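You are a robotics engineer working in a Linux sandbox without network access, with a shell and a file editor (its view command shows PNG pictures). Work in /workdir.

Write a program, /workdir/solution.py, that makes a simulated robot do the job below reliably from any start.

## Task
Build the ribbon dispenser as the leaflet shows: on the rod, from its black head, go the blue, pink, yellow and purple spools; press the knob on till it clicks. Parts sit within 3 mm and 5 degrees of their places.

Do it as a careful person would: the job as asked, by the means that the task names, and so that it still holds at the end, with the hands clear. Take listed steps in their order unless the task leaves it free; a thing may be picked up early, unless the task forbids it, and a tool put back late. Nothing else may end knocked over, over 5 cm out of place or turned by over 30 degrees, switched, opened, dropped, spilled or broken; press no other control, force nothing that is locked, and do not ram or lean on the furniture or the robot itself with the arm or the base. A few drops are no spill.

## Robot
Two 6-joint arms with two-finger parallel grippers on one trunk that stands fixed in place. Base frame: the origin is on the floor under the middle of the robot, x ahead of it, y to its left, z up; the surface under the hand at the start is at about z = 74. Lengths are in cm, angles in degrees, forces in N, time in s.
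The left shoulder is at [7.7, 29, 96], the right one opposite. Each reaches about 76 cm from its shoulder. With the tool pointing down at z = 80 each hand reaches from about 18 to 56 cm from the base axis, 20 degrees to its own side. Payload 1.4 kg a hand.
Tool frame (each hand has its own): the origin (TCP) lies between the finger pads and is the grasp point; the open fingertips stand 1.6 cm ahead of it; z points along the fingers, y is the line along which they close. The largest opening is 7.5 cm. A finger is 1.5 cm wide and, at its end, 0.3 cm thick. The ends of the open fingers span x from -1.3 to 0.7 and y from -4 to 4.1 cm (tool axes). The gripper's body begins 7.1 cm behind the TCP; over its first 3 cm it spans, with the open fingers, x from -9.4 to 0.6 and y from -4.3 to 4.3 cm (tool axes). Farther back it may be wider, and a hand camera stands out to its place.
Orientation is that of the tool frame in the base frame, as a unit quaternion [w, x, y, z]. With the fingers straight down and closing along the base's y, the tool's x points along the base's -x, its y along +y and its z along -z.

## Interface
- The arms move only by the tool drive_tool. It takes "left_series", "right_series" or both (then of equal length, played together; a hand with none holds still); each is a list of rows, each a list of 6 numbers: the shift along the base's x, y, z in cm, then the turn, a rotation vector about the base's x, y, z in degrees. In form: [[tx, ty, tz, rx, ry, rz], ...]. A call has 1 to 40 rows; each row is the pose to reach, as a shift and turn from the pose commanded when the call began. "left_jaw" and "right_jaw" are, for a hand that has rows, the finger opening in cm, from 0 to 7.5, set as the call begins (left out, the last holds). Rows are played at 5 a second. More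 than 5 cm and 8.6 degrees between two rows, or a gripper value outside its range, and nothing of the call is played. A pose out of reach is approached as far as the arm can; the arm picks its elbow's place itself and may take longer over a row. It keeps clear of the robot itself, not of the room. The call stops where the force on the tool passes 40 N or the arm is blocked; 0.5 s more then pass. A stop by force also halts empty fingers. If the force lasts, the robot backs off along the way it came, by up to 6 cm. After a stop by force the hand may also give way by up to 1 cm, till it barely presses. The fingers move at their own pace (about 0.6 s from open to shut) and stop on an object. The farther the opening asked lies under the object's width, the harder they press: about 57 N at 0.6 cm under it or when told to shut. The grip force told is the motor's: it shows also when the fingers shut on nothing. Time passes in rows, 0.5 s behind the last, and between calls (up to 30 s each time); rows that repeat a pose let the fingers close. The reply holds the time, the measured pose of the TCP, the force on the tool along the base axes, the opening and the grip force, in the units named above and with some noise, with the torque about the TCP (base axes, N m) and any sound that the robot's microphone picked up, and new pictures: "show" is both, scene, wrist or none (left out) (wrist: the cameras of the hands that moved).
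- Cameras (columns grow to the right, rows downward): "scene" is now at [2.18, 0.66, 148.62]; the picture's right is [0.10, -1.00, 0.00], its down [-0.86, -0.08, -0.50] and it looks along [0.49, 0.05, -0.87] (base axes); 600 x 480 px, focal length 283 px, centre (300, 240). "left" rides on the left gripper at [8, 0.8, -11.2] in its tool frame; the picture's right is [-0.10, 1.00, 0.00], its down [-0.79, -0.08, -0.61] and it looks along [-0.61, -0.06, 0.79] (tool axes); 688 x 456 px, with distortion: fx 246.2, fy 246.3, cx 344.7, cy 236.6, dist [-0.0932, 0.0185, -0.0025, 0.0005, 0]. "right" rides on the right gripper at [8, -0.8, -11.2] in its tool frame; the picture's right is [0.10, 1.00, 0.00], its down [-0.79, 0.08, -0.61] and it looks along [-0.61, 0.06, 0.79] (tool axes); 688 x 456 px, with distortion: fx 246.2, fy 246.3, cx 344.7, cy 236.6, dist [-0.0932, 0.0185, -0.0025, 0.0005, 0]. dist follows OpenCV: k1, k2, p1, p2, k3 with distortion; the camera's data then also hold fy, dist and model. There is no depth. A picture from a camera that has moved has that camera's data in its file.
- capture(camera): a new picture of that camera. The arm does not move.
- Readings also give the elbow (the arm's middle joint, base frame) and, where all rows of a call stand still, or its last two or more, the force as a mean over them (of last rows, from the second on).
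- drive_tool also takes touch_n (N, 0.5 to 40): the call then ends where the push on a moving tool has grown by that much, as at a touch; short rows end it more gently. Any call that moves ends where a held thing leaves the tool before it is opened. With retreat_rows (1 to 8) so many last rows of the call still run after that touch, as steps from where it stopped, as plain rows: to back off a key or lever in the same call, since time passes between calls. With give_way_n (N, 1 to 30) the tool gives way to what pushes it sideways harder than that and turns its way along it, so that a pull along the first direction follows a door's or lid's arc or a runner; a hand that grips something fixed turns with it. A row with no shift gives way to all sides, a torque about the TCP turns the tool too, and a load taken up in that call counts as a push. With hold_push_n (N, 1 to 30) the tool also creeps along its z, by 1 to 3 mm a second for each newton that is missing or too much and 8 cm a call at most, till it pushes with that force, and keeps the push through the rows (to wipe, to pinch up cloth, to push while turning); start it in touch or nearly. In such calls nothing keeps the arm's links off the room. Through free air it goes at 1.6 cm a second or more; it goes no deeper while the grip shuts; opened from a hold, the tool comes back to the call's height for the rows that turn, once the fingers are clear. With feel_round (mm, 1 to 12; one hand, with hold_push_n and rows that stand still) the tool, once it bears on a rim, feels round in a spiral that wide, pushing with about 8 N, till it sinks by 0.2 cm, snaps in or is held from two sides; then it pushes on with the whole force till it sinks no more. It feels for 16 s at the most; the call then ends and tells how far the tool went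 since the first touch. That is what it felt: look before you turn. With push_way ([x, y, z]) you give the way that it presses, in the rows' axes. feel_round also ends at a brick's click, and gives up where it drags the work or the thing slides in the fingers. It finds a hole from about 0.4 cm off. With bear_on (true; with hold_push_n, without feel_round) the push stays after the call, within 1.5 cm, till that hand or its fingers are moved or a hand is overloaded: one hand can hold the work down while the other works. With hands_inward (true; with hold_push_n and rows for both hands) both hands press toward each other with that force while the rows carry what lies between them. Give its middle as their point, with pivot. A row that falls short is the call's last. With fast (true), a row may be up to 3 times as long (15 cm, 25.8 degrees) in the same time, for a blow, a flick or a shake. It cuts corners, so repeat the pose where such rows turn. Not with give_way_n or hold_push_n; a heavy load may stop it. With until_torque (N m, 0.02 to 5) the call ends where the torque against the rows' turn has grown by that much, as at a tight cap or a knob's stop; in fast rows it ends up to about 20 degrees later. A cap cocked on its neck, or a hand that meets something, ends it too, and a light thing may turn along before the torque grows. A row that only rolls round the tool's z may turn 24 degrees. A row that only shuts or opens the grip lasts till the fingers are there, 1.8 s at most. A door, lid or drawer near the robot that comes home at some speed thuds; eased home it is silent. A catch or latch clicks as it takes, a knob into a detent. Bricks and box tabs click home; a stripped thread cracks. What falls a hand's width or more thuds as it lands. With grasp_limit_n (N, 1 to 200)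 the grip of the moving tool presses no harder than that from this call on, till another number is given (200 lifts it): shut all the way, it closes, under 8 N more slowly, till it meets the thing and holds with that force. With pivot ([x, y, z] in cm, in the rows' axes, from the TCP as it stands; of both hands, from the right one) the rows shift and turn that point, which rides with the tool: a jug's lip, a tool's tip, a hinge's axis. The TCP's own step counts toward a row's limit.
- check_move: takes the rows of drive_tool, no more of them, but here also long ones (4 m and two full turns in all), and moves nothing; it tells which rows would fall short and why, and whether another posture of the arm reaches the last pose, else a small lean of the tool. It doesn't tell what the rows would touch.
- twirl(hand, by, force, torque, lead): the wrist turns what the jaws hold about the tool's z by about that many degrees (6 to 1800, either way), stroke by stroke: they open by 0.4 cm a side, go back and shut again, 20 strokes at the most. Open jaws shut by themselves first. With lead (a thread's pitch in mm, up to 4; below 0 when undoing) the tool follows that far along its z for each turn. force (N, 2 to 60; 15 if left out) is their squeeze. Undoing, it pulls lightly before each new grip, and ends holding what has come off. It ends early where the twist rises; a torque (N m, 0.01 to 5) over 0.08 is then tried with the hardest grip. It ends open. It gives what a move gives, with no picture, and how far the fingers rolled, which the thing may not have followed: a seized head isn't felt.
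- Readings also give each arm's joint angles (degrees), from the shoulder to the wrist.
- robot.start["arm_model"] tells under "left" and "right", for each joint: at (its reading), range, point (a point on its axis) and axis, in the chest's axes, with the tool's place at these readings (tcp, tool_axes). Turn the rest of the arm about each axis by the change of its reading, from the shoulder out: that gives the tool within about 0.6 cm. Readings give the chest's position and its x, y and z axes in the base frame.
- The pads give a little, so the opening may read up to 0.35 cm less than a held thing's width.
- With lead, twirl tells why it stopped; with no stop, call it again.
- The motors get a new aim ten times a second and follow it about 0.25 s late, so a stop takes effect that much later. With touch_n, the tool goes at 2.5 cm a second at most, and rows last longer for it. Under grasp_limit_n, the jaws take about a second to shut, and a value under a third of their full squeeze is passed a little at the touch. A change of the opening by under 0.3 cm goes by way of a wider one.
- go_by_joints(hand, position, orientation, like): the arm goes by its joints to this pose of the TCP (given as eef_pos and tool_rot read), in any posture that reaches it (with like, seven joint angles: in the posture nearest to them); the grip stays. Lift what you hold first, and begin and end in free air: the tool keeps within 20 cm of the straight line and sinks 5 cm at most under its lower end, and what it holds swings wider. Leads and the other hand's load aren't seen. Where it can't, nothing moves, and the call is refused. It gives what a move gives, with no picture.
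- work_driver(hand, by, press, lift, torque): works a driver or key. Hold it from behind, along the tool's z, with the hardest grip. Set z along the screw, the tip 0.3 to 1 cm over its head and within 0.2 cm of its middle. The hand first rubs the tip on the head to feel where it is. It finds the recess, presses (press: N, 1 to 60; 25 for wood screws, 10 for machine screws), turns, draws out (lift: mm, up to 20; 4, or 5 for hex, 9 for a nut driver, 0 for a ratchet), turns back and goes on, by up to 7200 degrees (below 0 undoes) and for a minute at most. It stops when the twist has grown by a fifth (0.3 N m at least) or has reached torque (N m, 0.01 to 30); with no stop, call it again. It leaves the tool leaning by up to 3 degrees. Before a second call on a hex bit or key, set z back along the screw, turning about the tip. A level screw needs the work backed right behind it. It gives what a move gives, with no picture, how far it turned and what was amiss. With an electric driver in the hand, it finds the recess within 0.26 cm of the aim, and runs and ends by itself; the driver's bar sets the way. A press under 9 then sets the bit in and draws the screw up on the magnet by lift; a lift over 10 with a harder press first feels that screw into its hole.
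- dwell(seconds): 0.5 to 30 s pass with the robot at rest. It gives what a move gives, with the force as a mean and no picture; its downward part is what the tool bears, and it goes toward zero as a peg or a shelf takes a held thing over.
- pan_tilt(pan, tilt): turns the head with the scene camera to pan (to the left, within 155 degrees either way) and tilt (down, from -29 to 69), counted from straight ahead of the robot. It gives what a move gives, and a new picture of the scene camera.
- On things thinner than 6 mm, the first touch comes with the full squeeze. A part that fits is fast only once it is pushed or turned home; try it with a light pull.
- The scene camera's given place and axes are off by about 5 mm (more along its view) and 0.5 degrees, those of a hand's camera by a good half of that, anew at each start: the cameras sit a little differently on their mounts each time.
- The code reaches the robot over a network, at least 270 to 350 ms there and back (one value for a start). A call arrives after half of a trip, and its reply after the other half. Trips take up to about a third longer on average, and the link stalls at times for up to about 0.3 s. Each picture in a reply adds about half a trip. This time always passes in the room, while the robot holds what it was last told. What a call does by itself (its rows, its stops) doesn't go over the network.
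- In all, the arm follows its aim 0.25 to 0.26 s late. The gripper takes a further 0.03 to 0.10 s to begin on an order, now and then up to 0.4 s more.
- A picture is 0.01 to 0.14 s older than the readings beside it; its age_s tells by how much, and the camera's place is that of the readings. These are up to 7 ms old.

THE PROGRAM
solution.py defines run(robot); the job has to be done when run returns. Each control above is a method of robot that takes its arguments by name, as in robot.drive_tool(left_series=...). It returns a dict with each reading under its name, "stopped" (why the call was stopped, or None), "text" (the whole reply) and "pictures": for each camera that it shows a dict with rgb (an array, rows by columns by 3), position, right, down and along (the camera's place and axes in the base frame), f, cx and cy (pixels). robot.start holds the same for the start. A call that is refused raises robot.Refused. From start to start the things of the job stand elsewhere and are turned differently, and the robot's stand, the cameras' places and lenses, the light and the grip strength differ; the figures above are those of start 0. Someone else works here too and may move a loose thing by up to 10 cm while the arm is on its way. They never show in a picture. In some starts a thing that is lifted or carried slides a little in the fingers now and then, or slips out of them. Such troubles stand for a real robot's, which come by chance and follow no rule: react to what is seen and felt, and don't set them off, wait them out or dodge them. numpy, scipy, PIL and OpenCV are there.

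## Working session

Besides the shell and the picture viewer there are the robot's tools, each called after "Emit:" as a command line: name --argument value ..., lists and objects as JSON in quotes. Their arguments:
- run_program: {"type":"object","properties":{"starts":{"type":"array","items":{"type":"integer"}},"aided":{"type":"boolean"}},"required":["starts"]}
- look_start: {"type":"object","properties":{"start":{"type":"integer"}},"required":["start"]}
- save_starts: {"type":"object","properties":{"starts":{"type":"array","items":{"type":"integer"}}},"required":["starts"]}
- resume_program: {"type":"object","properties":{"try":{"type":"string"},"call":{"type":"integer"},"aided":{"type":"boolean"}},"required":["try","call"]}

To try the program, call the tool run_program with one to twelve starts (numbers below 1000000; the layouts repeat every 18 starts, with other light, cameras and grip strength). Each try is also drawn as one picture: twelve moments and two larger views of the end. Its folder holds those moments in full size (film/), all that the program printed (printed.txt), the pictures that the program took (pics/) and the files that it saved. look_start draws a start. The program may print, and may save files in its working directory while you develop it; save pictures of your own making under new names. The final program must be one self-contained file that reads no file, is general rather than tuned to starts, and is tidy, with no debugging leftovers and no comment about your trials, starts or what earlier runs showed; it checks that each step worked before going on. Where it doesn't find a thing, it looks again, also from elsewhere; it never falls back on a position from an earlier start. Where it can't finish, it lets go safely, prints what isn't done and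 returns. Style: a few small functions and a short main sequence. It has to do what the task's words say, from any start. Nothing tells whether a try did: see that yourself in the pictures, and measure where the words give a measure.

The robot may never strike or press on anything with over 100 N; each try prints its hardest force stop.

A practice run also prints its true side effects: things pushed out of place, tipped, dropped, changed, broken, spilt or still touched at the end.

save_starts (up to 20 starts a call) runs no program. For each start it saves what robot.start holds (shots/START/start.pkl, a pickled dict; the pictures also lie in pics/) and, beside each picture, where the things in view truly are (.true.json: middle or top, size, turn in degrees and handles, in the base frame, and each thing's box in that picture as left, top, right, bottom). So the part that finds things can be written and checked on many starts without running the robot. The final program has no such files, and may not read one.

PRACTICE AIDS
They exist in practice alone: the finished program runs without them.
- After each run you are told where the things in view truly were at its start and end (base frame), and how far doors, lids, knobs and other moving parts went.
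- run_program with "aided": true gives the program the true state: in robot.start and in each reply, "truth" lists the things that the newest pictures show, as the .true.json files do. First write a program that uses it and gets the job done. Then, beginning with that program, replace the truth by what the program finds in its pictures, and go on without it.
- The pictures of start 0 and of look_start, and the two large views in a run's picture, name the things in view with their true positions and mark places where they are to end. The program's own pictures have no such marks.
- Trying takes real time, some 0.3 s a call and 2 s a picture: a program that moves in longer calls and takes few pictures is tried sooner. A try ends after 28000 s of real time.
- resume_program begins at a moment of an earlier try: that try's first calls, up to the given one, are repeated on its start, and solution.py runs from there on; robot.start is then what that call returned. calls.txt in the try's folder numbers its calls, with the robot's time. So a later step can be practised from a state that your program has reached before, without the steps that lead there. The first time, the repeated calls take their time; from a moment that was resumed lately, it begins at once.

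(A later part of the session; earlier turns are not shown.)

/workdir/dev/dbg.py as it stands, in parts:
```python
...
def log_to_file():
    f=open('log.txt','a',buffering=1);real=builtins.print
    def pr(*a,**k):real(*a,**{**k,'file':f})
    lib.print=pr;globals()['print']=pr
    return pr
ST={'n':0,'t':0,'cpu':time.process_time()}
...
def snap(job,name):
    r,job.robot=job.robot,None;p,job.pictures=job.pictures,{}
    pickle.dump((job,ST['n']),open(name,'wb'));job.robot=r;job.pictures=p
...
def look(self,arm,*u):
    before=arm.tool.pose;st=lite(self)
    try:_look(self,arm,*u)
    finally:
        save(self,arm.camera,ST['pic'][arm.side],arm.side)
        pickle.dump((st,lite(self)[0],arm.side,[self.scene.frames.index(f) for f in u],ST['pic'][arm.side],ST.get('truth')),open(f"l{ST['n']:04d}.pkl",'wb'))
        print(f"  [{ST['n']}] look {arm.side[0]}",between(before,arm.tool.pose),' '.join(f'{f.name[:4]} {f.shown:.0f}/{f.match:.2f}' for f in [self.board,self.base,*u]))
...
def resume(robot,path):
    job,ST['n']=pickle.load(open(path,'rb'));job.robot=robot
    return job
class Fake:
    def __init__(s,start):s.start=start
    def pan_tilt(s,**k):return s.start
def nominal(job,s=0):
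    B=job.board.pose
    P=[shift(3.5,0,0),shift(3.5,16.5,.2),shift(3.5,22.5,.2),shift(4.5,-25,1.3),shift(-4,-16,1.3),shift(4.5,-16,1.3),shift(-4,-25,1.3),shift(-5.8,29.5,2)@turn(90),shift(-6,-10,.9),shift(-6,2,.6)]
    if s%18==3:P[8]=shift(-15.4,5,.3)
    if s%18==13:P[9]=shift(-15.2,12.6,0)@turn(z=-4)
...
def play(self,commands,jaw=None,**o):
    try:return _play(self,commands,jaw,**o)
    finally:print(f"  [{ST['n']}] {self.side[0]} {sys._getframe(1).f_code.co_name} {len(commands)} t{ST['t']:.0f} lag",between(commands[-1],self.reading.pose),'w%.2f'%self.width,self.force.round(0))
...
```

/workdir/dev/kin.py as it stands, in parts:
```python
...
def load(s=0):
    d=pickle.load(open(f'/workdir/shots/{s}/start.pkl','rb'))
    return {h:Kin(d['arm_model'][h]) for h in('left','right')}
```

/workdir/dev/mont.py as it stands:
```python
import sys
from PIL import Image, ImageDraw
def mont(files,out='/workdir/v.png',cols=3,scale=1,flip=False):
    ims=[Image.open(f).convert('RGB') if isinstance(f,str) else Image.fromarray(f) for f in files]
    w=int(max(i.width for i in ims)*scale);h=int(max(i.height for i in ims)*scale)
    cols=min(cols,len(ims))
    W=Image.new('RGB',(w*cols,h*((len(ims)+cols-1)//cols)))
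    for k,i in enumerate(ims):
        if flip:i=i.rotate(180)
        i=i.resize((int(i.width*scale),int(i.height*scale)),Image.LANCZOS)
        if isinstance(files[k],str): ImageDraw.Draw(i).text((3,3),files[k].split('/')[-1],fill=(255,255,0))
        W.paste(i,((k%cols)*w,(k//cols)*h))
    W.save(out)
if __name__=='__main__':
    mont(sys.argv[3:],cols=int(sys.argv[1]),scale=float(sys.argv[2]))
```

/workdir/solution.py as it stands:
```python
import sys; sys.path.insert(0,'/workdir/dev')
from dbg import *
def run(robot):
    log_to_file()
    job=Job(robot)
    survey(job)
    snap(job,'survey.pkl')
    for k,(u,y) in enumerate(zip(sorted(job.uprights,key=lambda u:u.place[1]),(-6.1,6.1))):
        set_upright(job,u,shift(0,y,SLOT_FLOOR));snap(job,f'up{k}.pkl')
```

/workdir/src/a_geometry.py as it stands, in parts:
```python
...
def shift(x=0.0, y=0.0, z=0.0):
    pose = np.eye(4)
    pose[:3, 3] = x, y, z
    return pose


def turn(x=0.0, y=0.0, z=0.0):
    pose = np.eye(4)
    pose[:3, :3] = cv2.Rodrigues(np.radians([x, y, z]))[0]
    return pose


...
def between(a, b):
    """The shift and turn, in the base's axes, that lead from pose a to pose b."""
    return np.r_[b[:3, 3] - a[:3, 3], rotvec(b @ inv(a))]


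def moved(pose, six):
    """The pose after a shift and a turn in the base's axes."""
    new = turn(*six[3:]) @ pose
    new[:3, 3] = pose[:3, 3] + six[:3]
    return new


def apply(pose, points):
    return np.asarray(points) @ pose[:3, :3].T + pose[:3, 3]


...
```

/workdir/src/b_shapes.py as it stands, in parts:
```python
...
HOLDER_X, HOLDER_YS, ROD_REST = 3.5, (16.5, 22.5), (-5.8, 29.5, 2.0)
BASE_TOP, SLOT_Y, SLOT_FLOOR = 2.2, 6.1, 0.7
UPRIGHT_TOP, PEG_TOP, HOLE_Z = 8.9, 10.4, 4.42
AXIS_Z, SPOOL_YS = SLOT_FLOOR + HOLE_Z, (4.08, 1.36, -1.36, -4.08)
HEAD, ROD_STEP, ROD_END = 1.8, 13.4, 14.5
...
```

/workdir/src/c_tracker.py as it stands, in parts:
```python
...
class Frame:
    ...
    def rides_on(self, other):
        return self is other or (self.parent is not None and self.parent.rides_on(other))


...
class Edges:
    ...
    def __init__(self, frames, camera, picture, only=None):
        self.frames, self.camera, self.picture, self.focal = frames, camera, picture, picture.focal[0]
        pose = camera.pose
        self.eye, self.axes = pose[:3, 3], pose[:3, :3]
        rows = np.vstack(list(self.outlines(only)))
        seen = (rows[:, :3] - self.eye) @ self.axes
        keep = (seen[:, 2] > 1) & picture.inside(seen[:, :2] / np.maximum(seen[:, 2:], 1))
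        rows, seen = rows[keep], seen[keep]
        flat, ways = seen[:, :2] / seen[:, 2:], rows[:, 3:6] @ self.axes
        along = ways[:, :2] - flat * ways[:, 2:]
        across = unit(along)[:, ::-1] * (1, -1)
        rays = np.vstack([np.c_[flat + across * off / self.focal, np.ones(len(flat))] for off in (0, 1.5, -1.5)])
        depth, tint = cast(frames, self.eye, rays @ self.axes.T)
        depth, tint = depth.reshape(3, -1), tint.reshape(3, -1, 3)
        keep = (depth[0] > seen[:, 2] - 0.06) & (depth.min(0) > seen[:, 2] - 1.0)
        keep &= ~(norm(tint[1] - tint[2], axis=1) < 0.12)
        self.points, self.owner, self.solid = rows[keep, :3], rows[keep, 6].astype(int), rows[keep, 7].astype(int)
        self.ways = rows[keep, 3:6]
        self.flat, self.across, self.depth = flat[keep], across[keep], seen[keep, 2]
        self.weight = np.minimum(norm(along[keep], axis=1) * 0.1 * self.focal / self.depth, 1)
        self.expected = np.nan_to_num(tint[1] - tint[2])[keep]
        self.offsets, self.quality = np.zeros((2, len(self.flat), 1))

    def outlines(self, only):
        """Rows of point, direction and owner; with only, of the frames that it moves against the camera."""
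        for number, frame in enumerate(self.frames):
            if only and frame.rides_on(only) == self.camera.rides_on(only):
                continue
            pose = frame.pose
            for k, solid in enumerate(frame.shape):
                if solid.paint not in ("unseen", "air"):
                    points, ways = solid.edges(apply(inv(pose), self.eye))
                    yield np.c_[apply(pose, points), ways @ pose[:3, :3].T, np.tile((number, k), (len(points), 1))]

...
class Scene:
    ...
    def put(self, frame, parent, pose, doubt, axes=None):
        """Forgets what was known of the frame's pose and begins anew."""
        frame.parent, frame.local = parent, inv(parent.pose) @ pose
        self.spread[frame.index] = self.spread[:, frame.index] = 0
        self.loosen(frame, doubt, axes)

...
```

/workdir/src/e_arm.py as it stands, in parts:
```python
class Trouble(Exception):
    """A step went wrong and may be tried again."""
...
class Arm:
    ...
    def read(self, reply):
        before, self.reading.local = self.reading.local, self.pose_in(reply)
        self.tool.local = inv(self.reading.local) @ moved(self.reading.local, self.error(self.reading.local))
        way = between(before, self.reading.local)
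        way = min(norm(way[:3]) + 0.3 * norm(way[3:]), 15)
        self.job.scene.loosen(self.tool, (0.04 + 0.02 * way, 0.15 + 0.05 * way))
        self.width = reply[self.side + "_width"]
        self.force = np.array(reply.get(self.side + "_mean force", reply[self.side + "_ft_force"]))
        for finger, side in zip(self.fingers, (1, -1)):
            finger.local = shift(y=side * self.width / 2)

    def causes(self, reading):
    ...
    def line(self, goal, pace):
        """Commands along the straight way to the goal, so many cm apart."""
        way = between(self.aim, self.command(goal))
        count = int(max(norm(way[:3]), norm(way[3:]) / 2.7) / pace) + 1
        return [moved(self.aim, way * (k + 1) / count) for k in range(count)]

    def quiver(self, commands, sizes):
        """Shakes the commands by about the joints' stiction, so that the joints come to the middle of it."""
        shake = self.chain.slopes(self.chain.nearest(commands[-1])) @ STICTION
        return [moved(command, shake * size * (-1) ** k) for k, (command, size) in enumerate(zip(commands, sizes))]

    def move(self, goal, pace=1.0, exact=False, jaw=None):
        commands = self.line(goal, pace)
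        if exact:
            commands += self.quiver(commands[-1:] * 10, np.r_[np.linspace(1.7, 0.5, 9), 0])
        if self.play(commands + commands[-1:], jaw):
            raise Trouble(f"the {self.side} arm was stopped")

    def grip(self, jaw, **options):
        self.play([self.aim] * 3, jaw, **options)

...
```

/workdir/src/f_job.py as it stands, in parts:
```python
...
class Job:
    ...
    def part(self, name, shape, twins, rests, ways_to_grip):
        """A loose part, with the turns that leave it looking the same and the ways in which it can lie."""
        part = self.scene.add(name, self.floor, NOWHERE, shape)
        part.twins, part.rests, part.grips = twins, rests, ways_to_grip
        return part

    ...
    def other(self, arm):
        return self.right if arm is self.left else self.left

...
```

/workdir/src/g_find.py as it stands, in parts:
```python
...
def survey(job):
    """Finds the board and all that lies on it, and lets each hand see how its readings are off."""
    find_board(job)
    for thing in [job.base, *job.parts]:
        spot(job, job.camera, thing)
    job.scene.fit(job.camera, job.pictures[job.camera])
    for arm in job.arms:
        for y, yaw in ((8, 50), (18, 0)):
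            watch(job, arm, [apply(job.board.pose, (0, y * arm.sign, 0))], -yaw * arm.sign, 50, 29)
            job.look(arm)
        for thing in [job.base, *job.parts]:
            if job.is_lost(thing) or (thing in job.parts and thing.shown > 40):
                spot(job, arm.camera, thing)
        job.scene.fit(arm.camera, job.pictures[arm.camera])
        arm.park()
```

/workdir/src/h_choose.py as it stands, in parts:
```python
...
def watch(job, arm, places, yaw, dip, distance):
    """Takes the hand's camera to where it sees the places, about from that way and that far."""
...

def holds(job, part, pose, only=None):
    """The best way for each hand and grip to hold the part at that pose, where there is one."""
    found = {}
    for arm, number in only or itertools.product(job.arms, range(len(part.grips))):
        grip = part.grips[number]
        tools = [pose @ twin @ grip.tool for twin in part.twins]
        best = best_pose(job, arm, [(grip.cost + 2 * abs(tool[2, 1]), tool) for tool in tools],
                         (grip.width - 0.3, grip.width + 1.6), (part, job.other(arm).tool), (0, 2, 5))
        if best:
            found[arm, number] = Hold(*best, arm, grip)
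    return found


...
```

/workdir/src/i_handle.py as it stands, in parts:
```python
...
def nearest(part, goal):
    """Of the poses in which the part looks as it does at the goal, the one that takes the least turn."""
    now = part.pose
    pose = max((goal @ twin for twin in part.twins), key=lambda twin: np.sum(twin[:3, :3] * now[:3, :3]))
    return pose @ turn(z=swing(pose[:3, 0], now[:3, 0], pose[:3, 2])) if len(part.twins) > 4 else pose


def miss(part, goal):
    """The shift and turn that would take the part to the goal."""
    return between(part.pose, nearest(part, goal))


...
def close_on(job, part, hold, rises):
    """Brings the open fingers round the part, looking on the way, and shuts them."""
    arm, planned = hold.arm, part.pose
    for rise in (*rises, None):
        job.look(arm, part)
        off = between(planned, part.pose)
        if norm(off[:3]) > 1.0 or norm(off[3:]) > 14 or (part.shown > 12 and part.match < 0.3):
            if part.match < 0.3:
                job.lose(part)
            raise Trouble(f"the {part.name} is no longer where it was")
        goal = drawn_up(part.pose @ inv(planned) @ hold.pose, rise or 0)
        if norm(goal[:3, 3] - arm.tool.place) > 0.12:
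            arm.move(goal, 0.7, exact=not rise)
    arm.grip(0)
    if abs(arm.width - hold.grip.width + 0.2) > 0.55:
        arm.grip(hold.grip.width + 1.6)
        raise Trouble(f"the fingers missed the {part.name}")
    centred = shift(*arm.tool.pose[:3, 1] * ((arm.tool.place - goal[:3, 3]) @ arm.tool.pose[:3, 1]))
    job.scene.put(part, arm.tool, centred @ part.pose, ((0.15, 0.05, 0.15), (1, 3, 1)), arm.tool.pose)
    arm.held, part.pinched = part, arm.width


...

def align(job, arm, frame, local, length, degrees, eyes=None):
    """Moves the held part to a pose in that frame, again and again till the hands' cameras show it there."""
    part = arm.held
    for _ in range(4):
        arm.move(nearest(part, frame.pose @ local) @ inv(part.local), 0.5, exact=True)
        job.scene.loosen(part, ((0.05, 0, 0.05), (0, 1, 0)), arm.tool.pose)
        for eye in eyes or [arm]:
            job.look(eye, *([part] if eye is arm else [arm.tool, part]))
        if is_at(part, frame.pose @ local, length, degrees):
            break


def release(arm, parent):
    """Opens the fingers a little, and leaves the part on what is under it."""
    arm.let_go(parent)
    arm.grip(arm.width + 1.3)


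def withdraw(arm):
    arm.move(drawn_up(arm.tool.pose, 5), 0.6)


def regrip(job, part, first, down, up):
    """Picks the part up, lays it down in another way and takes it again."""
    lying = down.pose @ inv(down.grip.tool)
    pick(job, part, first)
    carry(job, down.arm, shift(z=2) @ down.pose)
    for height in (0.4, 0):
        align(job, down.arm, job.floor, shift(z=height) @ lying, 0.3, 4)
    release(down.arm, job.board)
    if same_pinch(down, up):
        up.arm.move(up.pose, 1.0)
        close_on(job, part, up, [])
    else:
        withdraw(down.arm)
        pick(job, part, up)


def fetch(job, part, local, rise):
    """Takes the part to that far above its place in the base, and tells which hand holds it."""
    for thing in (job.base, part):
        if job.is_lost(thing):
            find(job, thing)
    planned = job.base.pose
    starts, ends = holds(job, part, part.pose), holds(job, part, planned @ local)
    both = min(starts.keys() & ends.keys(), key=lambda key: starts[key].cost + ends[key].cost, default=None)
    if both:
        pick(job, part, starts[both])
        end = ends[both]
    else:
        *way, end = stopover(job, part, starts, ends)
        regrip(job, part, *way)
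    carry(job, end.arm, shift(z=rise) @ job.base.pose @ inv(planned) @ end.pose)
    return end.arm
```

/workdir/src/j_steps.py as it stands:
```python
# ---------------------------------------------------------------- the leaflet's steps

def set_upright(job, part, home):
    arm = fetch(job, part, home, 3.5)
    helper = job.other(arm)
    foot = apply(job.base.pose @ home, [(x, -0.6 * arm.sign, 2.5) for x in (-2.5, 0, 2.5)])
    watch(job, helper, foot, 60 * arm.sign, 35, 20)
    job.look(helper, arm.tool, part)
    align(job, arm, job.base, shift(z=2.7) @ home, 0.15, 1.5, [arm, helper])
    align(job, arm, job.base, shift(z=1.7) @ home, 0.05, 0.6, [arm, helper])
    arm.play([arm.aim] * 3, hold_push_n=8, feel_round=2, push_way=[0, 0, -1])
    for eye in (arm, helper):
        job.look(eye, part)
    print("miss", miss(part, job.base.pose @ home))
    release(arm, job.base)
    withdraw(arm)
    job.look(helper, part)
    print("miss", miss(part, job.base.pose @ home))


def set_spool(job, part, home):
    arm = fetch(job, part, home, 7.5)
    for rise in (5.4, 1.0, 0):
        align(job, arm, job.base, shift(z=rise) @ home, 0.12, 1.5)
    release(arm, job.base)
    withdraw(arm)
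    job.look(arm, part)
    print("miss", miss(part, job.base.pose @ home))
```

Emit:
run_program --starts '[0]' --aided true

```text
start 0: the program ran to its end; ended at 263 s after 88 calls; force stops 0; side effects: none; picture: runs/008_start0/film.png
truly, at the start (base frame, cm): dispenser upright middle [45.0, 16.5, 80.0], turned -90.0 degrees; dispenser upright middle [45.0, 22.5, 80.0], turned -90.0 degrees; blue ribbon spool middle [46.0, -25.0, 75.9], turned -90.0 degrees; pink ribbon spool middle [37.5, -16.0, 75.9], turned -90.0 degrees; yellow ribbon spool middle [46.0, -16.0, 75.9], turned -90.0 degrees; purple ribbon spool middle [37.5, -25.0, 75.9], turned -90.0 degrees; steel spool rod middle [35.7, 23.1, 76.6], turned 0.0 degrees; dispenser handle middle [35.5, 2.0, 75.2], turned -90.0 degrees; red rod knob middle [35.5, -10.0, 75.5], turned -90.0 degrees; ribbon project board middle [41.5, 0.0, 75.5], turned -90.0 degrees; dispenser base middle [45.0, 0.0, 76.1], turned -90.0 degrees; dispenser leaflet middle [65.4, -4.3, 87.3], turned -89.0 degrees; red napkin middle [36.4, -49.5, 75.7], its own corners [[42.9, -39.8, 74.5], [38.7, -46.4, 74.0], [28.7, -59.0, 74.1], [40.9, -48.3, 77.8]], 28% lying open; folded cream t-shirt middle [57.3, -49.3, 77.1], turned -89.0 degrees; folded cream t-shirt middle [56.6, -48.8, 75.0], turned -91.0 degrees
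truly, at the end (base frame, cm): dispenser upright middle [45.0, -6.1, 80.6], turned -90.0 degrees; dispenser upright middle [45.0, 6.1, 80.6], turned -91.0 degrees; blue ribbon spool middle [46.0, -25.0, 75.9], turned -90.0 degrees; pink ribbon spool middle [37.5, -16.0, 75.9], turned -90.0 degrees; yellow ribbon spool middle [46.0, -16.0, 75.9], turned -90.0 degrees; purple ribbon spool middle [37.5, -25.0, 75.9], turned -90.0 degrees; steel spool rod middle [35.7, 23.1, 76.6], turned 0.0 degrees; dispenser handle middle [35.5, 2.0, 75.2], turned -90.0 degrees; red rod knob middle [35.5, -10.0, 75.5], turned -90.0 degrees; dispenser base middle [45.0, 0.0, 76.1], turned -90.0 degrees; ribbon project board middle [41.5, 0.0, 75.5], turned -90.0 degrees; dispenser leaflet middle [65.4, -4.3, 87.3], turned -89.0 degrees
```

```bash
cd /workdir; cat $(ls -d runs/* | tail -1)/log.txt | tr -s ' '
```

```text
 [1] l travel 22 t5 lag [-0.03 0.1 -0.03 0.07 0.36 0.47] w7.51 [-0. 0. 1.]
 [2] r travel 19 t10 lag [ 0.08 -0.06 0.03 0.04 0.24 -0.46] w7.51 [ 2. -1. 2.]
spot camera base
 True 0.71 [ 3.36 -0.02 -0. -0.01 0.01 -0.09]
spot camera upright
 True 0.76 [ 3.43 22.56 0.2 0.07 -0. 0.51]
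spot camera upright
 True 0.51 [ 3.42 16.53 0.2 -0.01 -0.06 0.15]
spot camera blue spool
 True 0.46 [ 4.37 -25.12 1.31 -0.04 -0. 0.04]
spot camera pink spool
 True 0.49 [ -4.16 -16.05 1.3 0. -0.05 0.05]
spot camera yellow spool
 True 0.41 [ 4.47 -16.09 1.3 -0.02 -0.11 0.04]
spot camera purple spool
 True 0.52 [ -4.2 -25.05 1.31 -0.01 -0.03 0.05]
spot camera rod
 True 0.30 [-6.05 29.42 1.99 89.94 1.07 1.07]
spot camera knob
 True 0.31 [-6.17 -9.99 0.9 0. -0. 0.05]
spot camera handle
 True 0.43 [ -6.17 2.01 0.6 0.4 -0.01 179.88]
watch left 
 [4] l travel 22 t38 lag [ 0.01 0.16 -0.03 0.31 -0.06 -0.02] w0.68 [-1. 0. -0.]
 [5] look l [ 0.26 0.6 0.19 0.86 -1.45 1.8 ] boar 246/0.67 base 173/0.80
watch left 
 [6] l travel 14 t43 lag [ 0.01 -0.12 -0.05 -0.22 -0.34 -0.68] w0.68 [-0. 0. 0.]
 [7] look l [-0.21 -0.25 0.16 -0.22 -0.01 -0.07] boar 315/0.73 base 296/0.81
spot camera upright
 True 0.77 [ 3.57 22.57 0.2 0.15 0.26 0.59]
spot camera blue spool
 True 0.55 [ 4.46 -25.14 1.29 0.05 -0.17 0.2 ]
spot camera pink spool
 True 0.48 [ -4.03 -16.16 1.28 0.26 -0. 0.18]
spot camera yellow spool
 True 0.49 [ 4.45 -16.1 1.31 -0.1 0.06 0.2 ]
spot camera rod
 True 0.50 [-5.77 29.52 1.99 90.02 -0.06 -0.06]
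spot camera knob
 False 0.01 [ -6.03 -10.16 0.91 -0.23 0.18 0.05]
spot camera handle
 True 0.34 [-6.01 1.93 0.59 0.37 0.51 0.1 ]
 [8] l travel 20 t62 lag [ 0.04 0.07 -0.06 0.36 0.36 0.64] w0.68 [-0. -0. 1.]
watch right 
 [9] r travel 22 t68 lag [-0.09 -0.07 0.04 -0.42 0.38 -0.31] w0.58 [-1. 0. -0.]
 [10] look r [ 0.03 -0.51 0.68 -0. -2.11 -1.68] boar 142/0.70 base 154/0.73
watch right 
 [11] r travel 17 t74 lag [ 0.04 0.08 -0.13 0.35 0.07 0.48] w0.58 [ 0. -0. -0.]
spot camera rod
 False 0.02 [-6.07 29.63 1.7 87.87 0.27 0.31]
 FOLLOW rod 61 0.25 0.25 [ 0. 0. 0. 0. -0. -0.]
 [12] look r [-0.31 0.4 0.11 0.2 -0.07 0. ] boar 322/0.73 base 292/0.78
spot camera upright
 True 0.86 [ 3.6 22.72 0.2 0.11 -0.09 1.57]
spot camera upright
 True 0.64 [ 3.56 16.67 0.21 0.16 0.12 1.79]
spot camera blue spool
 True 0.50 [ 4.44 -25.11 1.31 0.14 -0.01 0.3 ]
spot camera pink spool
 True 0.45 [ -4.06 -16.1 1.32 0.2 0.25 0.31]
spot camera yellow spool
 True 0.40 [ 4.54 -16.16 1.3 0.13 -0.14 0.32]
spot camera purple spool
 True 0.51 [ -4.05 -25.09 1.3 0.11 0.49 0.29]
spot camera rod
 False 0.02 [-5.77 29.52 1.99 90.3 0.14 0.14]
spot camera knob
 True 0.43 [ -6. -10.09 0.89 0.03 0.11 0.3 ]
spot camera handle
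 True 0.49 [-6.01 1.94 0.57 -0.16 0.83 -0.07]
 [13] r travel 21 t97 lag [ 0.02 -0.03 -0.15 -0.14 0.19 -0.6 ] w0.58 [1. 0. 0.]
set_upright upright 
pick upright 
 [14] l travel 29 t105 lag [-0.1 -0.02 0.09 -0.07 0.18 -0.38] w2.57 [-1. 1. 1.]
 [15] look l [-0.14 -0.21 0.07 -0.22 0.19 -0.23] boar 243/0.77 base 363/0.82 upri 116/0.48
 [16] l move 19 t110 lag [ 0. 0.02 -0.02 0.04 0.09 -0.07] w2.57 [1. 0. 0.]
 [17] look l [-0.03 -0.12 -0.04 0.05 -0.1 -0.3 ] boar 228/0.78 base 331/0.84 upri 100/0.51
 [18] l grip 3 t112 lag [ 0. 0.01 -0.02 0.04 0.09 -0.07] w0.92 [-0. 0. 0.]
 [19] l travel 24 t118 lag [-0.16 0.05 0.09 -0.08 0.3 -0.59] w0.90 [ 1. -1. -2.]
 [20] look l [ 0.06 0.11 -0.28 0.56 0.06 0.27] boar 247/0.79 base 301/0.83 upri 91/0.57
watch right 
 [21] r travel 23 t126 lag [ 0.04 -0.13 -0.02 -0.33 0.14 -0.32] w0.58 [ 0. -1. 1.]
 [22] look r [-0.19 -0.27 -0.01 -0.23 0.26 0.01] boar 126/0.67 base 191/0.68 left 0/0.00 upri 100/0.55
 [23] l move 13 t130 lag [ 0.07 -0.03 0.11 0.04 0.06 -0.04] w0.90 [ 0. -1. -1.]
 [24] look l [-0.07 -0.1 0.05 -0.11 -0.06 -0.21] boar 237/0.76 base 321/0.83 upri 80/0.56
 [25] look r [-0. -0. -0.01 0.03 0.05 0.01] boar 125/0.68 base 184/0.66 left 0/0.00 upri 102/0.59
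 miss uprigh [-0. 0.12 -0.15 0.08 0.17 -0.08]
 [26] l move 12 t134 lag [-0.07 0.01 0.01 -0. 0.19 -0.14] w0.90 [ 1. -2. 1.]
 [27] look l [-0.02 -0.01 -0.02 -0.03 0.12 0.06] boar 238/0.77 base 299/0.86 upri 81/0.53
 [28] look r [-0. 0. -0. 0.03 -0.04 0. ] boar 125/0.67 base 180/0.67 left 0/0.00 upri 102/0.55
 miss uprigh [ 0.13 -0. 0.01 0.02 -0.2 -0.13]
 [29] l move 13 t140 lag [-0.05 0.02 0. -0.08 0.07 -0.12] w0.90 [-0. 0. -0.]
 [30] look l [0.02 0. 0.04 0.1 0.05 0.03] boar 229/0.75 base 298/0.86 upri 80/0.42
 [31] look r [ 0. 0.01 0.01 0.03 -0.01 0.04] boar 125/0.68 base 162/0.65 left 0/0.00 upri 102/0.49
 miss uprigh [ 0.14 0.1 -0.01 0.13 -0.45 -0.19]
 [32] l move 12 t144 lag [-0.02 0.01 -0. 0.01 0.23 0.11] w0.90 [ 0. 0. -1.]
 [33] look l [ 0.02 0.11 -0.03 0.04 -0.1 -0.05] boar 228/0.75 base 297/0.85 upri 75/0.51
 [34] look r [ 0. 0. -0.01 0.02 0.03 0.02] boar 125/0.68 base 163/0.67 left 0/0.00 upri 102/0.48
 miss uprigh [ 0.07 -0.03 0.04 -0.19 -0.09 -0.1 ]
 [35] l move 12 t149 lag [-0.05 0.02 -0.08 0.2 0.09 0.1 ] w0.90 [-1. 0. -1.]
 [36] look l [ 0.1 0.17 -0.01 -0.07 -0.06 0.14] boar 227/0.76 base 299/0.83 upri 71/0.49
 [37] look r [ 0. -0. -0.01 -0.01 0. 0.05] boar 125/0.67 base 164/0.67 left 0/0.00 upri 102/0.53
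 miss uprigh [ 0.06 0. 0.12 -0.15 -0.02 -0.3 ]
 [38] l move 12 t154 lag [-0.1 0.04 -0.04 0.12 0.36 0.05] w0.90 [-2. 1. -1.]
 [39] look l [ 0.08 0.13 0.04 -0.03 -0.05 0.05] boar 228/0.75 base 297/0.86 upri 72/0.49
 [40] look r [-0.01 -0.01 -0. 0. 0.02 0.04] boar 125/0.67 base 161/0.62 left 0/0.00 upri 103/0.45
 miss uprigh [ 0.18 0.08 0.02 -0.06 -0.33 -0.13]
 [41] drive_tool ['the left tool went since the first touch: [0.09, -0.1, -1.43]', 'stopped in row 3 (left hand): it sank and bears again, or is held from two sides; the commanded pose is now the measured one']
 [41] l set_upright 3 t165 lag [-0.04 -0.14 -1.68 -0.3 -1.39 1.49] w0.90 [-0. 0. 7.]
 [42] look l [0.22 0.33 0.02 0.12 0.1 0.21] boar 218/0.77 base 304/0.84 upri 60/0.36
 [43] look r [-0.01 0. 0.02 0.03 -0.09 -0.11] boar 124/0.66 base 168/0.67 upri 75/0.40
miss [-0.21 -0.03 -0.07 0.35 1.25 -1.88]
 [44] l grip 3 t169 lag [-0.18 0.13 -0.3 0.14 0.36 -0.08] w2.20 [ 1. -1. 0.]
 [45] l move 9 t171 lag [-0.05 0.01 -0.33 -0.11 0. -0.03] w2.20 [ 1. -1. -0.]
 [46] look r [-0.02 0. -0. 0.01 -0.01 0.22] boar 124/0.68 base 166/0.67 upri 110/0.61
miss [-0.07 -0.11 -0.1 0.54 -0.14 -2.05]
set_upright upright 
pick upright 
 [47] r travel 23 t178 lag [ 0.08 0.02 -0.1 0.07 0.38 -0.3 ] w0.58 [ 0. -0. -0.]
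 [48] l travel 28 t185 lag [-0.18 0.04 0.07 -0.18 0.11 0.43] w2.59 [0. 0. 1.]
 [49] look l [-0.1 -0.05 0.02 -0.28 -0.02 -0.1 ] boar 238/0.69 base 314/0.75 upri 99/0.43
 [50] l move 19 t190 lag [-0.16 0.06 -0.21 -0.22 0.19 -0.03] w2.59 [-1. 0. -0.]
 [51] look l [-0.02 0.05 -0.08 -0.1 0.06 0.14] boar 216/0.71 base 305/0.80 upri 101/0.47
 [52] l move 12 t194 lag [-0.24 -0. -0.22 -0.2 0.36 -0.04] w2.59 [ 1. -1. -0.]
 [53] l grip 3 t196 lag [-0.12 -0. -0.15 -0.32 0.25 -0.05] w0.92 [-1. 0. -0.]
 [54] l travel 20 t201 lag [-0.19 0.01 -0.03 -0.21 0.26 -0.34] w0.92 [-1. -1. 0.]
 [55] look l [ 0.01 -0.03 -0.02 -0.02 -0.18 -0.06] boar 322/0.73 base 251/0.75 upri 90/0.62
watch right 
 [57] r travel 45 t214 lag [-0.03 -0.22 -0.03 -0.53 0.34 -0.5 ] w0.58 [-0. 0. 0.]
 [58] look r [ 0.07 -0.07 -0.14 -0.31 -0.18 0.28] boar 118/0.77 base 218/0.79 left 0/0.00 upri 99/0.60
 [59] l move 13 t218 lag [-0.24 0.05 -0.35 -0.13 0.35 -0.04] w0.90 [ 1. -0. -1.]
 [60] look l [-0.05 -0.05 -0.01 -0.02 -0.08 -0.24] boar 242/0.75 base 248/0.78 upri 76/0.62
 [61] look r [-0.06 0.01 -0.05 -0.08 0.09 -0.05] boar 113/0.76 base 219/0.78 left 0/0.00 upri 102/0.60
 miss uprigh [ 0.37 0. 0.38 0.15 -0.75 0.14]
 [62] l move 12 t223 lag [-0.14 -0.05 -0.22 -0.3 0.06 -0.02] w0.90 [ 1. -0. -2.]
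 [63] look l [-0.03 -0.02 0.01 0.05 0.16 -0.05] boar 253/0.71 base 254/0.71 upri 75/0.59
 [64] look r [-0.05 0. -0.02 0.04 -0.06 -0. ] boar 118/0.76 base 219/0.77 left 0/0.00 upri 102/0.64
 miss uprigh [ 0.11 0.1 0.2 0.34 0.24 -0.12]
 [65] l move 12 t228 lag [-0.21 0.01 -0.26 -0.18 0.34 -0.1 ] w0.90 [-1. 1. 0.]
 [66] look l [ 0. -0.02 -0.01 0. -0.07 0.04] boar 251/0.72 base 247/0.72 upri 74/0.59
 [67] look r [-0.02 0. -0.03 0.01 0. 0.01] boar 116/0.74 base 219/0.77 left 0/0.00 upri 102/0.64
 miss uprigh [ 0.24 0.01 0.28 0.24 -0.2 -0.07]
 [68] l move 12 t232 lag [-0.26 0.02 -0.31 -0.22 0.32 -0.16] w0.90 [ 0. 0. -0.]
 [69] look l [ 0.02 0.02 -0.01 0.06 0.05 -0.01] boar 253/0.72 base 232/0.75 upri 73/0.60
 [70] look r [-0.01 -0. -0.03 -0.03 -0.03 0.09] boar 115/0.75 base 220/0.76 left 0/0.00 upri 103/0.64
 miss uprigh [ 0.26 -0.03 0.32 0.21 -0.24 0.06]
 [71] l move 13 t238 lag [-0.14 -0.03 -0.12 -0.22 0.01 -0.05] w0.90 [-1. 1. -1.]
 [72] look l [ 0.07 0.1 -0.01 -0.03 0.05 0.18] boar 240/0.74 base 258/0.76 upri 73/0.50
 [73] look r [-0.04 0.01 -0.04 0.02 -0. -0. ] boar 115/0.75 base 213/0.75 left 0/0.00 upri 93/0.61
 miss uprigh [ 0.14 -0.03 0.16 0.27 -0.34 -0.1 ]
 [74] l move 12 t242 lag [-0.18 0.05 -0.19 -0.26 0.22 -0.12] w0.90 [-1. 0. -0.]
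 [75] look l [-0. -0.05 0. 0.09 0.1 -0.06] boar 241/0.73 base 256/0.77 upri 73/0.51
 [76] look r [-0.03 0.01 -0.05 0.01 -0.03 0. ] boar 115/0.75 base 212/0.77 left 0/0.00 upri 94/0.66
 miss uprigh [ 0.21 0.02 0.19 0.22 -0.28 0.14]
 [77] l move 12 t247 lag [-0.17 0.03 -0.21 -0.01 0.16 -0.01] w0.90 [ 0. -0. 1.]
 [78] look l [ 0. -0.02 0.01 -0.02 0.03 -0.08] boar 241/0.73 base 257/0.77 upri 73/0.52
 [79] look r [-0.02 0.01 -0.05 0.04 0.01 -0.08] boar 114/0.74 base 213/0.76 left 0/0.00 upri 93/0.65
 miss uprigh [ 0.2 -0. 0.2 0.08 -0.19 0.07]
 [80] l move 12 t252 lag [-0.11 -0. -0.19 -0.33 -0.14 0.15] w0.90 [ 1. -1. 0.]
 [81] look l [ 0.02 0.01 -0.04 0.11 -0. -0.01] boar 241/0.74 base 263/0.76 upri 73/0.50
 [82] look r [-0.05 0.01 -0.04 -0.01 -0.02 -0.02] boar 114/0.75 base 216/0.76 left 0/0.00 upri 91/0.63
 miss uprigh [ 0.08 0.02 0.21 0.28 0.27 -0.24]
 [83] drive_tool ['the left tool went since the first touch: [0.08, 0.01, -1.29]', 'stopped in row 3 (left hand): it sank and bears again, or is held from two sides; the commanded pose is now the measured one']
 [83] l set_upright 3 t256 lag [-0.01 0.06 -1.62 0.25 0.19 0.19] w0.90 [1. 0. 4.]
 [84] look l [ 0.03 0.01 0.05 -0.16 0.12 0.07] boar 244/0.75 base 264/0.76 upri 64/0.46
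 [85] look r [ 0. -0.01 0.01 0.01 -0.08 0.02] boar 117/0.76 base 217/0.77 upri 71/0.61
miss [ 0.01 -0.1 -0.12 -0.14 -0.07 -0.41]
 [86] l grip 3 t259 lag [ 0. 0.01 -0.01 0. 0. 0. ] w2.20 [ 1. -0. 1.]
 [87] l move 10 t262 lag [ 0.02 -0.08 -0.32 0. 0. -0. ] w2.20 [-0. 1. -1.]
 [88] look r [ 0.01 -0.01 -0.01 -0.09 -0.06 -0.03] boar 117/0.76 base 217/0.79 upri 102/0.67
miss [ 0. -0.11 -0.1 0.19 -0.35 -1.41]
```

```bash
cd /workdir; R=runs/008_start0; stat -c '%y %n' $R/o*.jpg $R/film.png $R/solution.py| awk '{print substr($2,4,7),substr($4,17,11)}' | paste - - - - - -; for r in runs/007*; do stat -c '%y' $r/o*.jpg $r/film.png | awk '{printf substr($2,1,8) " "}'; echo; done; python dev/mont.py 2 0.6 $R/o00{39,40,42,43}*.jpg
```

```text
21:54.0 o0005_left.	21:59.8 o0007_left.	22:34.6 o0010_right	22:42.5 o0012_right	23:22.8 o0015_left.	23:27.7 o0017_left.
23:44.0 o0020_left.	23:56.3 o0022_right	24:03.5 o0024_left.	24:05.7 o0025_right	24:12.6 o0027_left.	24:14.9 o0028_right
24:22.4 o0030_left.	24:25.0 o0031_right	24:33.0 o0033_left.	24:35.2 o0034_right	24:42.5 o0036_left.	24:44.8 o0037_right
24:52.2 o0039_left.	24:54.5 o0040_right	25:32.1 o0042_left.	25:35.6 o0043_right	25:43.2 o0046_right	25:56.6 o0049_left.
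26:03.2 o0051_left.	26:20.1 o0055_left.	26:42.9 o0058_right	26:49.1 o0060_left.	26:51.2 o0061_right	26:57.0 o0063_left.
26:59.1 o0064_right	27:05.0 o0066_left.	27:07.1 o0067_right	27:12.1 o0069_left.	27:14.4 o0070_right	27:22.2 o0072_left.
27:24.5 o0073_right	27:31.6 o0075_left.	27:34.0 o0076_right	27:42.5 o0078_left.	27:46.0 o0079_right	27:57.3 o0081_left.
27:59.8 o0082_right	28:10.1 o0084_left.	28:13.7 o0085_right	28:19.9 o0088_right	00:00.0 film.png	21:00.7 solution.py
22:55:56 22:56:04 22:56:17 22:56:23 00:00:00 
22:57:01 22:57:07 22:57:20 22:57:25 00:00:00 
22:55:54 22:56:01 22:56:16 22:56:22 00:00:00 
22:57:00 22:57:06 22:57:19 22:57:25 00:00:00 
22:55:51 22:56:00 22:56:13 22:56:20 00:00:00 
22:56:59 22:57:05 22:57:18 22:57:24 00:00:00 
22:55:56 22:56:04 22:56:16 22:56:23 00:00:00 
22:57:03 22:57:09 22:57:22 22:57:28 00:00:00 
```

View /workdir/v.png

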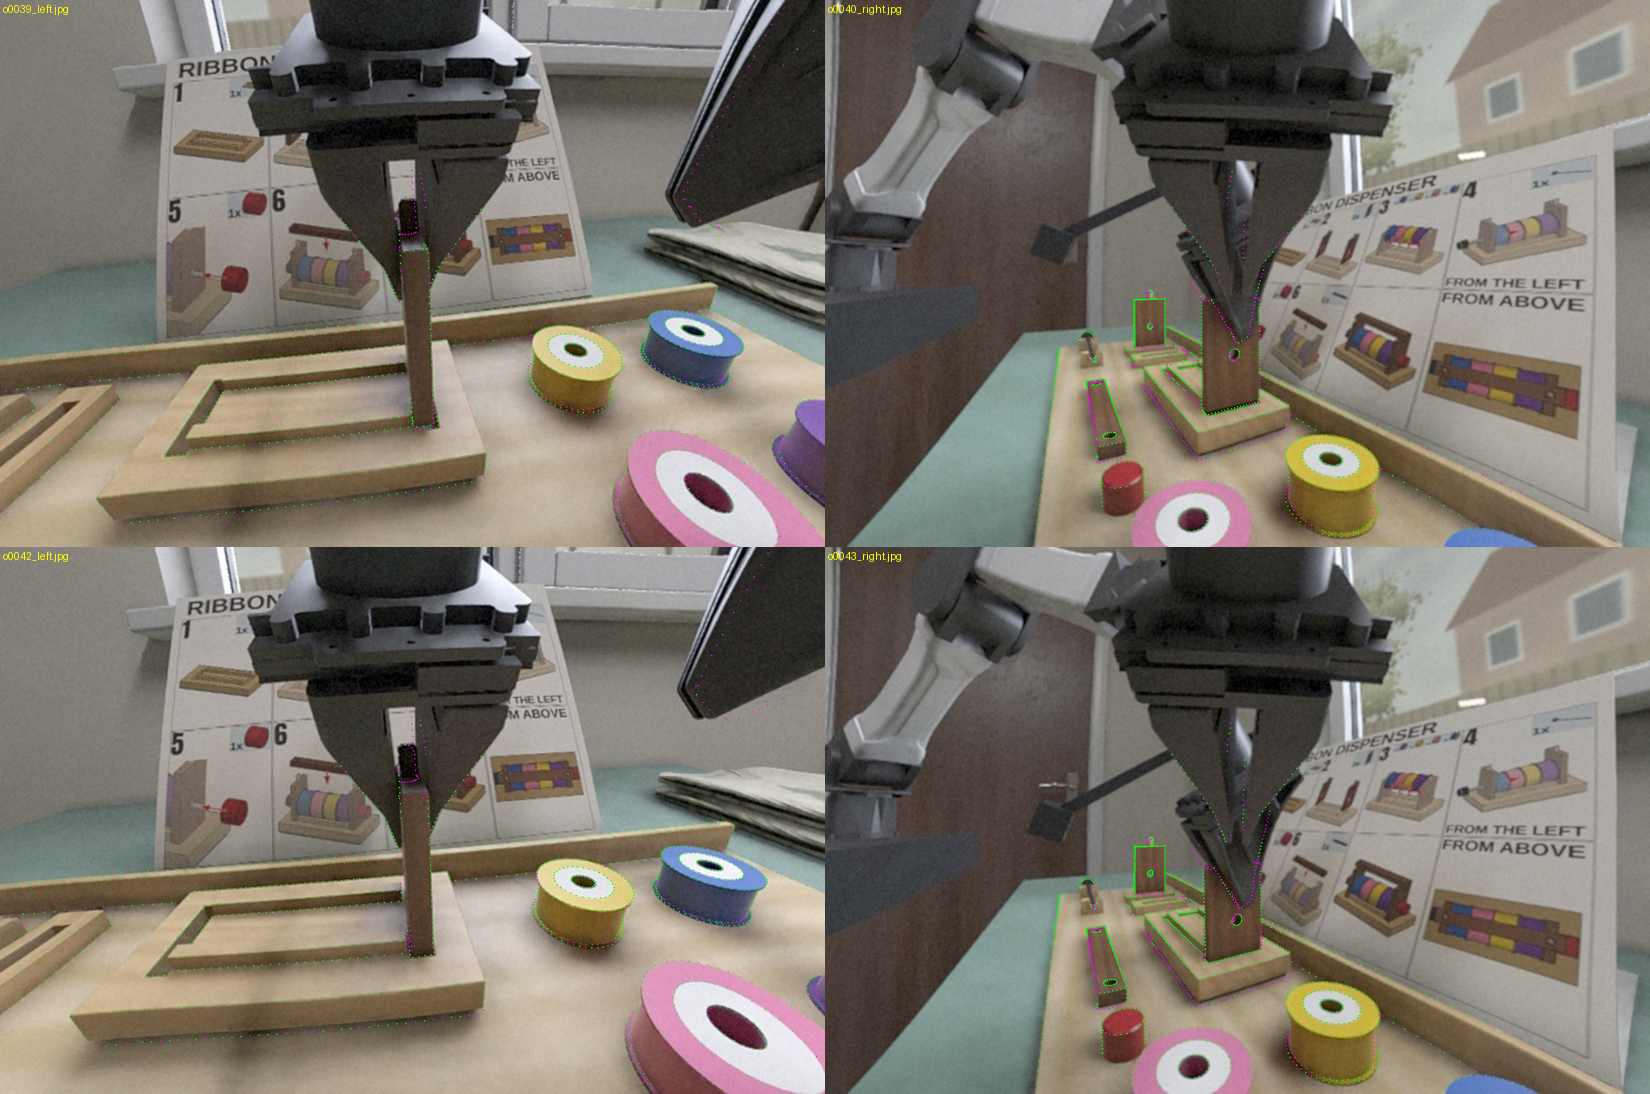

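```bash
cd /workdir; python - <<'E'
p='src/c_tracker.py';s=open(p).read()
s=s.replace('''            if only and frame.rides_on(only) == self.camera.rides_on(only):
                continue
''','''            if only and frame.rides_on(only) == self.camera.rides_on(only):
                continue
            if frame.name == "finger" and (frame.pinched or frame.parent is not self.camera.parent):
                continue
''')
s=s.replace("rows = np.vstack(list(self.outlines(only)))","rows = np.vstack([np.zeros((0, 8)), *self.outlines(only)])")
open(p,'w').write(s)
p='src/e_arm.py';s=open(p).read()
s=s.replace('''            finger.local = shift(y=side * self.width / 2)
''','''            finger.local, finger.pinched = shift(y=side * self.width / 2), bool(self.held)
''')
s=s.replace('''    def move(self, goal, pace=1.0, exact=False, jaw=None):
        commands = self.line(goal, pace)
        if exact:
            commands += self.quiver(commands[-1:] * 10, np.r_[np.linspace(1.7, 0.5, 9), 0])
        if self.play(commands + commands[-1:], jaw):
            raise Trouble(f"the {self.side} arm was stopped")
''','''    def move(self, goal, pace=1.0, exact=False, free=True):
        """Goes straight to the goal. An exact move through free air also shows where the command truly lies."""
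        commands = self.line(goal, pace)
        commands += self.quiver(commands[-1:] * 9, np.r_[np.linspace(1.7, 0.5, 8), 0] if exact else [0])
        if self.play(commands):
            raise Trouble(f"the {self.side} arm was stopped")
        if exact and free:
            self.aim = moved(self.aim, 0.7 * between(self.aim, self.reading.pose))
''')
s=s.replace("self.play([self.aim] * 3, jaw, **options)","self.play([self.aim] * 2, jaw, **options)")
open(p,'w').write(s)
p='src/b_shapes.py';s=open(p).read()
s=s.replace("2.2, 6.1, 0.7","2.2, 6.1, 0.8").replace("10.4, 4.42","10.4, 4.4").replace("AXIS_Z, SPOOL_YS = SLOT_FLOOR + HOLE_Z, (4.08, 1.36, -1.36, -4.08)","AXIS_Z, CRADLE_Z, SPOOL_WIDE, SPOOL_YS = SLOT_FLOOR + HOLE_Z, 5.12, 2.6, (4.15, 1.45, -1.25, -4.05)")
open(p,'w').write(s)
p='src/g_find.py';s=open(p).read()
s=s.replace("(thing in job.parts and thing.shown > 40)","(thing.shown > 40 and (thing.place - job.board.place)[1] * arm.sign > 0)")
open(p,'w').write(s)
p='src/h_choose.py';s=open(p).read()
s=s.replace("def holds(job, part, pose, only=None):","def holds(job, part, pose, only=None, ignore=()):").replace("(part, job.other(arm).tool), (0, 2, 5))","(part, job.other(arm).tool, *ignore), (0, 2, 5))")
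open(p,'w').write(s)
p='src/i_handle.py';s=open(p).read()
s=s.replace('''    starts, ends = holds(job, part, part.pose), holds(job, part, planned @ local)
''','''    starts = holds(job, part, part.pose)
    ends = holds(job, part, planned @ local, ignore=[spool for spool in job.spools if spool.parent is job.base])
''')
s=s.replace('''def align(job, arm, frame, local, length, degrees, eyes=None):''','''def guide(arm, frame, local, **manner):
    """Moves the held part straight to a pose in that frame."""
    arm.move(nearest(arm.held, frame.pose @ local) @ inv(arm.held.local), 0.5, **manner)


def align(job, arm, frame, local, length, degrees, eyes=None):''')
s=s.replace("        arm.move(nearest(part, frame.pose @ local) @ inv(part.local), 0.5, exact=True)\n","        guide(arm, frame, local, exact=True)\n")
s=s.replace('''    for height in (0.4, 0):
        align(job, down.arm, job.floor, shift(z=height) @ lying, 0.3, 4)
''','''    align(job, down.arm, job.floor, shift(z=0.4) @ lying, 0.3, 4)
    guide(down.arm, job.floor, lying, exact=True, free=False)
''')
s=s.replace("((0.15, 0.05, 0.15), (1, 3, 1))","(0.15, (1, 3, 1))").replace("((0.05, 0, 0.05), (0, 1, 0))","((0.05, 0.02, 0.05), (0.2, 1, 0.2))")
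open(p,'w').write(s)
open('src/j_steps.py','w').write('''# ---------------------------------------------------------------- the leaflet's steps

def set_upright(job, part, home):
    arm = fetch(job, part, home, 3.5)
    helper = job.other(arm)
    foot = apply(job.base.pose @ home, [(x, -0.6 * arm.sign, 2.5) for x in (-2.5, 0, 2.5)])
    watch(job, helper, foot, 60 * arm.sign, 35, 20)
    job.look(helper, part)
    align(job, arm, job.base, shift(z=2.5) @ home, 0.15, 1.0, [arm, helper])
    align(job, arm, job.base, shift(z=1.65) @ home, 0.1, 0.7, [arm, helper])
    arm.play([arm.aim] * 3, hold_push_n=8, feel_round=2, push_way=[0, 0, -1])
    job.look(helper, arm.tool, part)
    print("miss", miss(part, job.base.pose @ home))
    release(arm, job.base)
    withdraw(arm)
    job.scene.put(part, job.base, job.base.pose @ home, ((0.04, 0.04, 0.02), (1.5, 0.3, 0.6)))
    job.look(helper, part)
    print("miss", miss(part, job.base.pose @ home))


def set_spool(job, part, home):
    arm = fetch(job, part, home, 8)
    seated = [spool.local[1, 3] for spool in job.spools if spool.parent is job.base]
    free = min([SLOT_Y - 0.5 + SPOOL_WIDE / 2, *seated]) - SPOOL_WIDE
    aside = max(min(free - 0.45, home[1, 3]), (free - SLOT_Y + 0.5 + SPOOL_WIDE / 2) / 2) - home[1, 3]
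    clear = max(aside, -3.8 - home[1, 3])
    align(job, arm, job.base, shift(y=clear, z=7.5) @ home, 0.3, 2)
    guide(arm, job.base, shift(y=clear, z=5.6) @ home)
    align(job, arm, job.base, shift(y=aside, z=5.5) @ home, 0.12, 1.2)
    align(job, arm, job.base, shift(y=aside, z=0.35) @ home, 0.2, 2)
    guide(arm, job.base, shift(z=0.25) @ home)
    guide(arm, job.base, shift(z=0.05) @ home, exact=True, free=False)
    release(arm, job.base)
    withdraw(arm)
    job.look(arm, part)
    print("miss", miss(part, job.base.pose @ home))
''')
p='dev/dbg.py';s=open(p).read()
s=s.replace('''    job,ST['n']=pickle.load(open(path,'rb'));job.robot=robot
''','''    job,ST['n']=pickle.load(open(path,'rb'));job.robot=robot
    new=Job(Fake(pickle.load(open('/workdir/shots/0/start.pkl','rb'))))
    for f,g in zip(job.scene.frames,new.scene.frames):
        f.twins,f.rests,f.grips=g.twins,g.rests,g.grips
        if 'hand' not in f.name:f.shape,f.skin=g.shape,g.skin
        for k,v in g.__dict__.items():f.__dict__.setdefault(k,v)
    for a,b in ((job,new),(job.left,new.left),(job.right,new.right)):
        for k,v in b.__dict__.items():a.__dict__.setdefault(k,v)
''')
open(p,'w').write(s)
E
cat > dev/lg <<'E'
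#!/bin/bash
# lg RUN [from] [to]: compact log
f=/workdir/runs/$1/log.txt
sed -n "${2:-1},${3:-\$}p" $f | sed -E 's/\[ +/[/g; s/ +\]/]/g; s/([^0-9])0\.([0-9])/\1.\2/g; s/-0\.([] ])/0\1/g; s/([0-9])\.([] ])/\1\2/g' | tr -s ' '
E
chmod +x dev/lg
cat > solution.py <<'E'
import sys; sys.path.insert(0,'/workdir/dev')
from dbg import *
def run(robot):
    log_to_file()
    job=resume(robot,'/workdir/runs/008_start0/up1.pkl')
    for k,(u,y) in enumerate(zip(job.spools,SPOOL_YS)):
        set_spool(job,u,shift(0,y,CRADLE_Z)@turn(90));snap(job,f'sp{k}.pkl')
E
```

```text
(no output)
```

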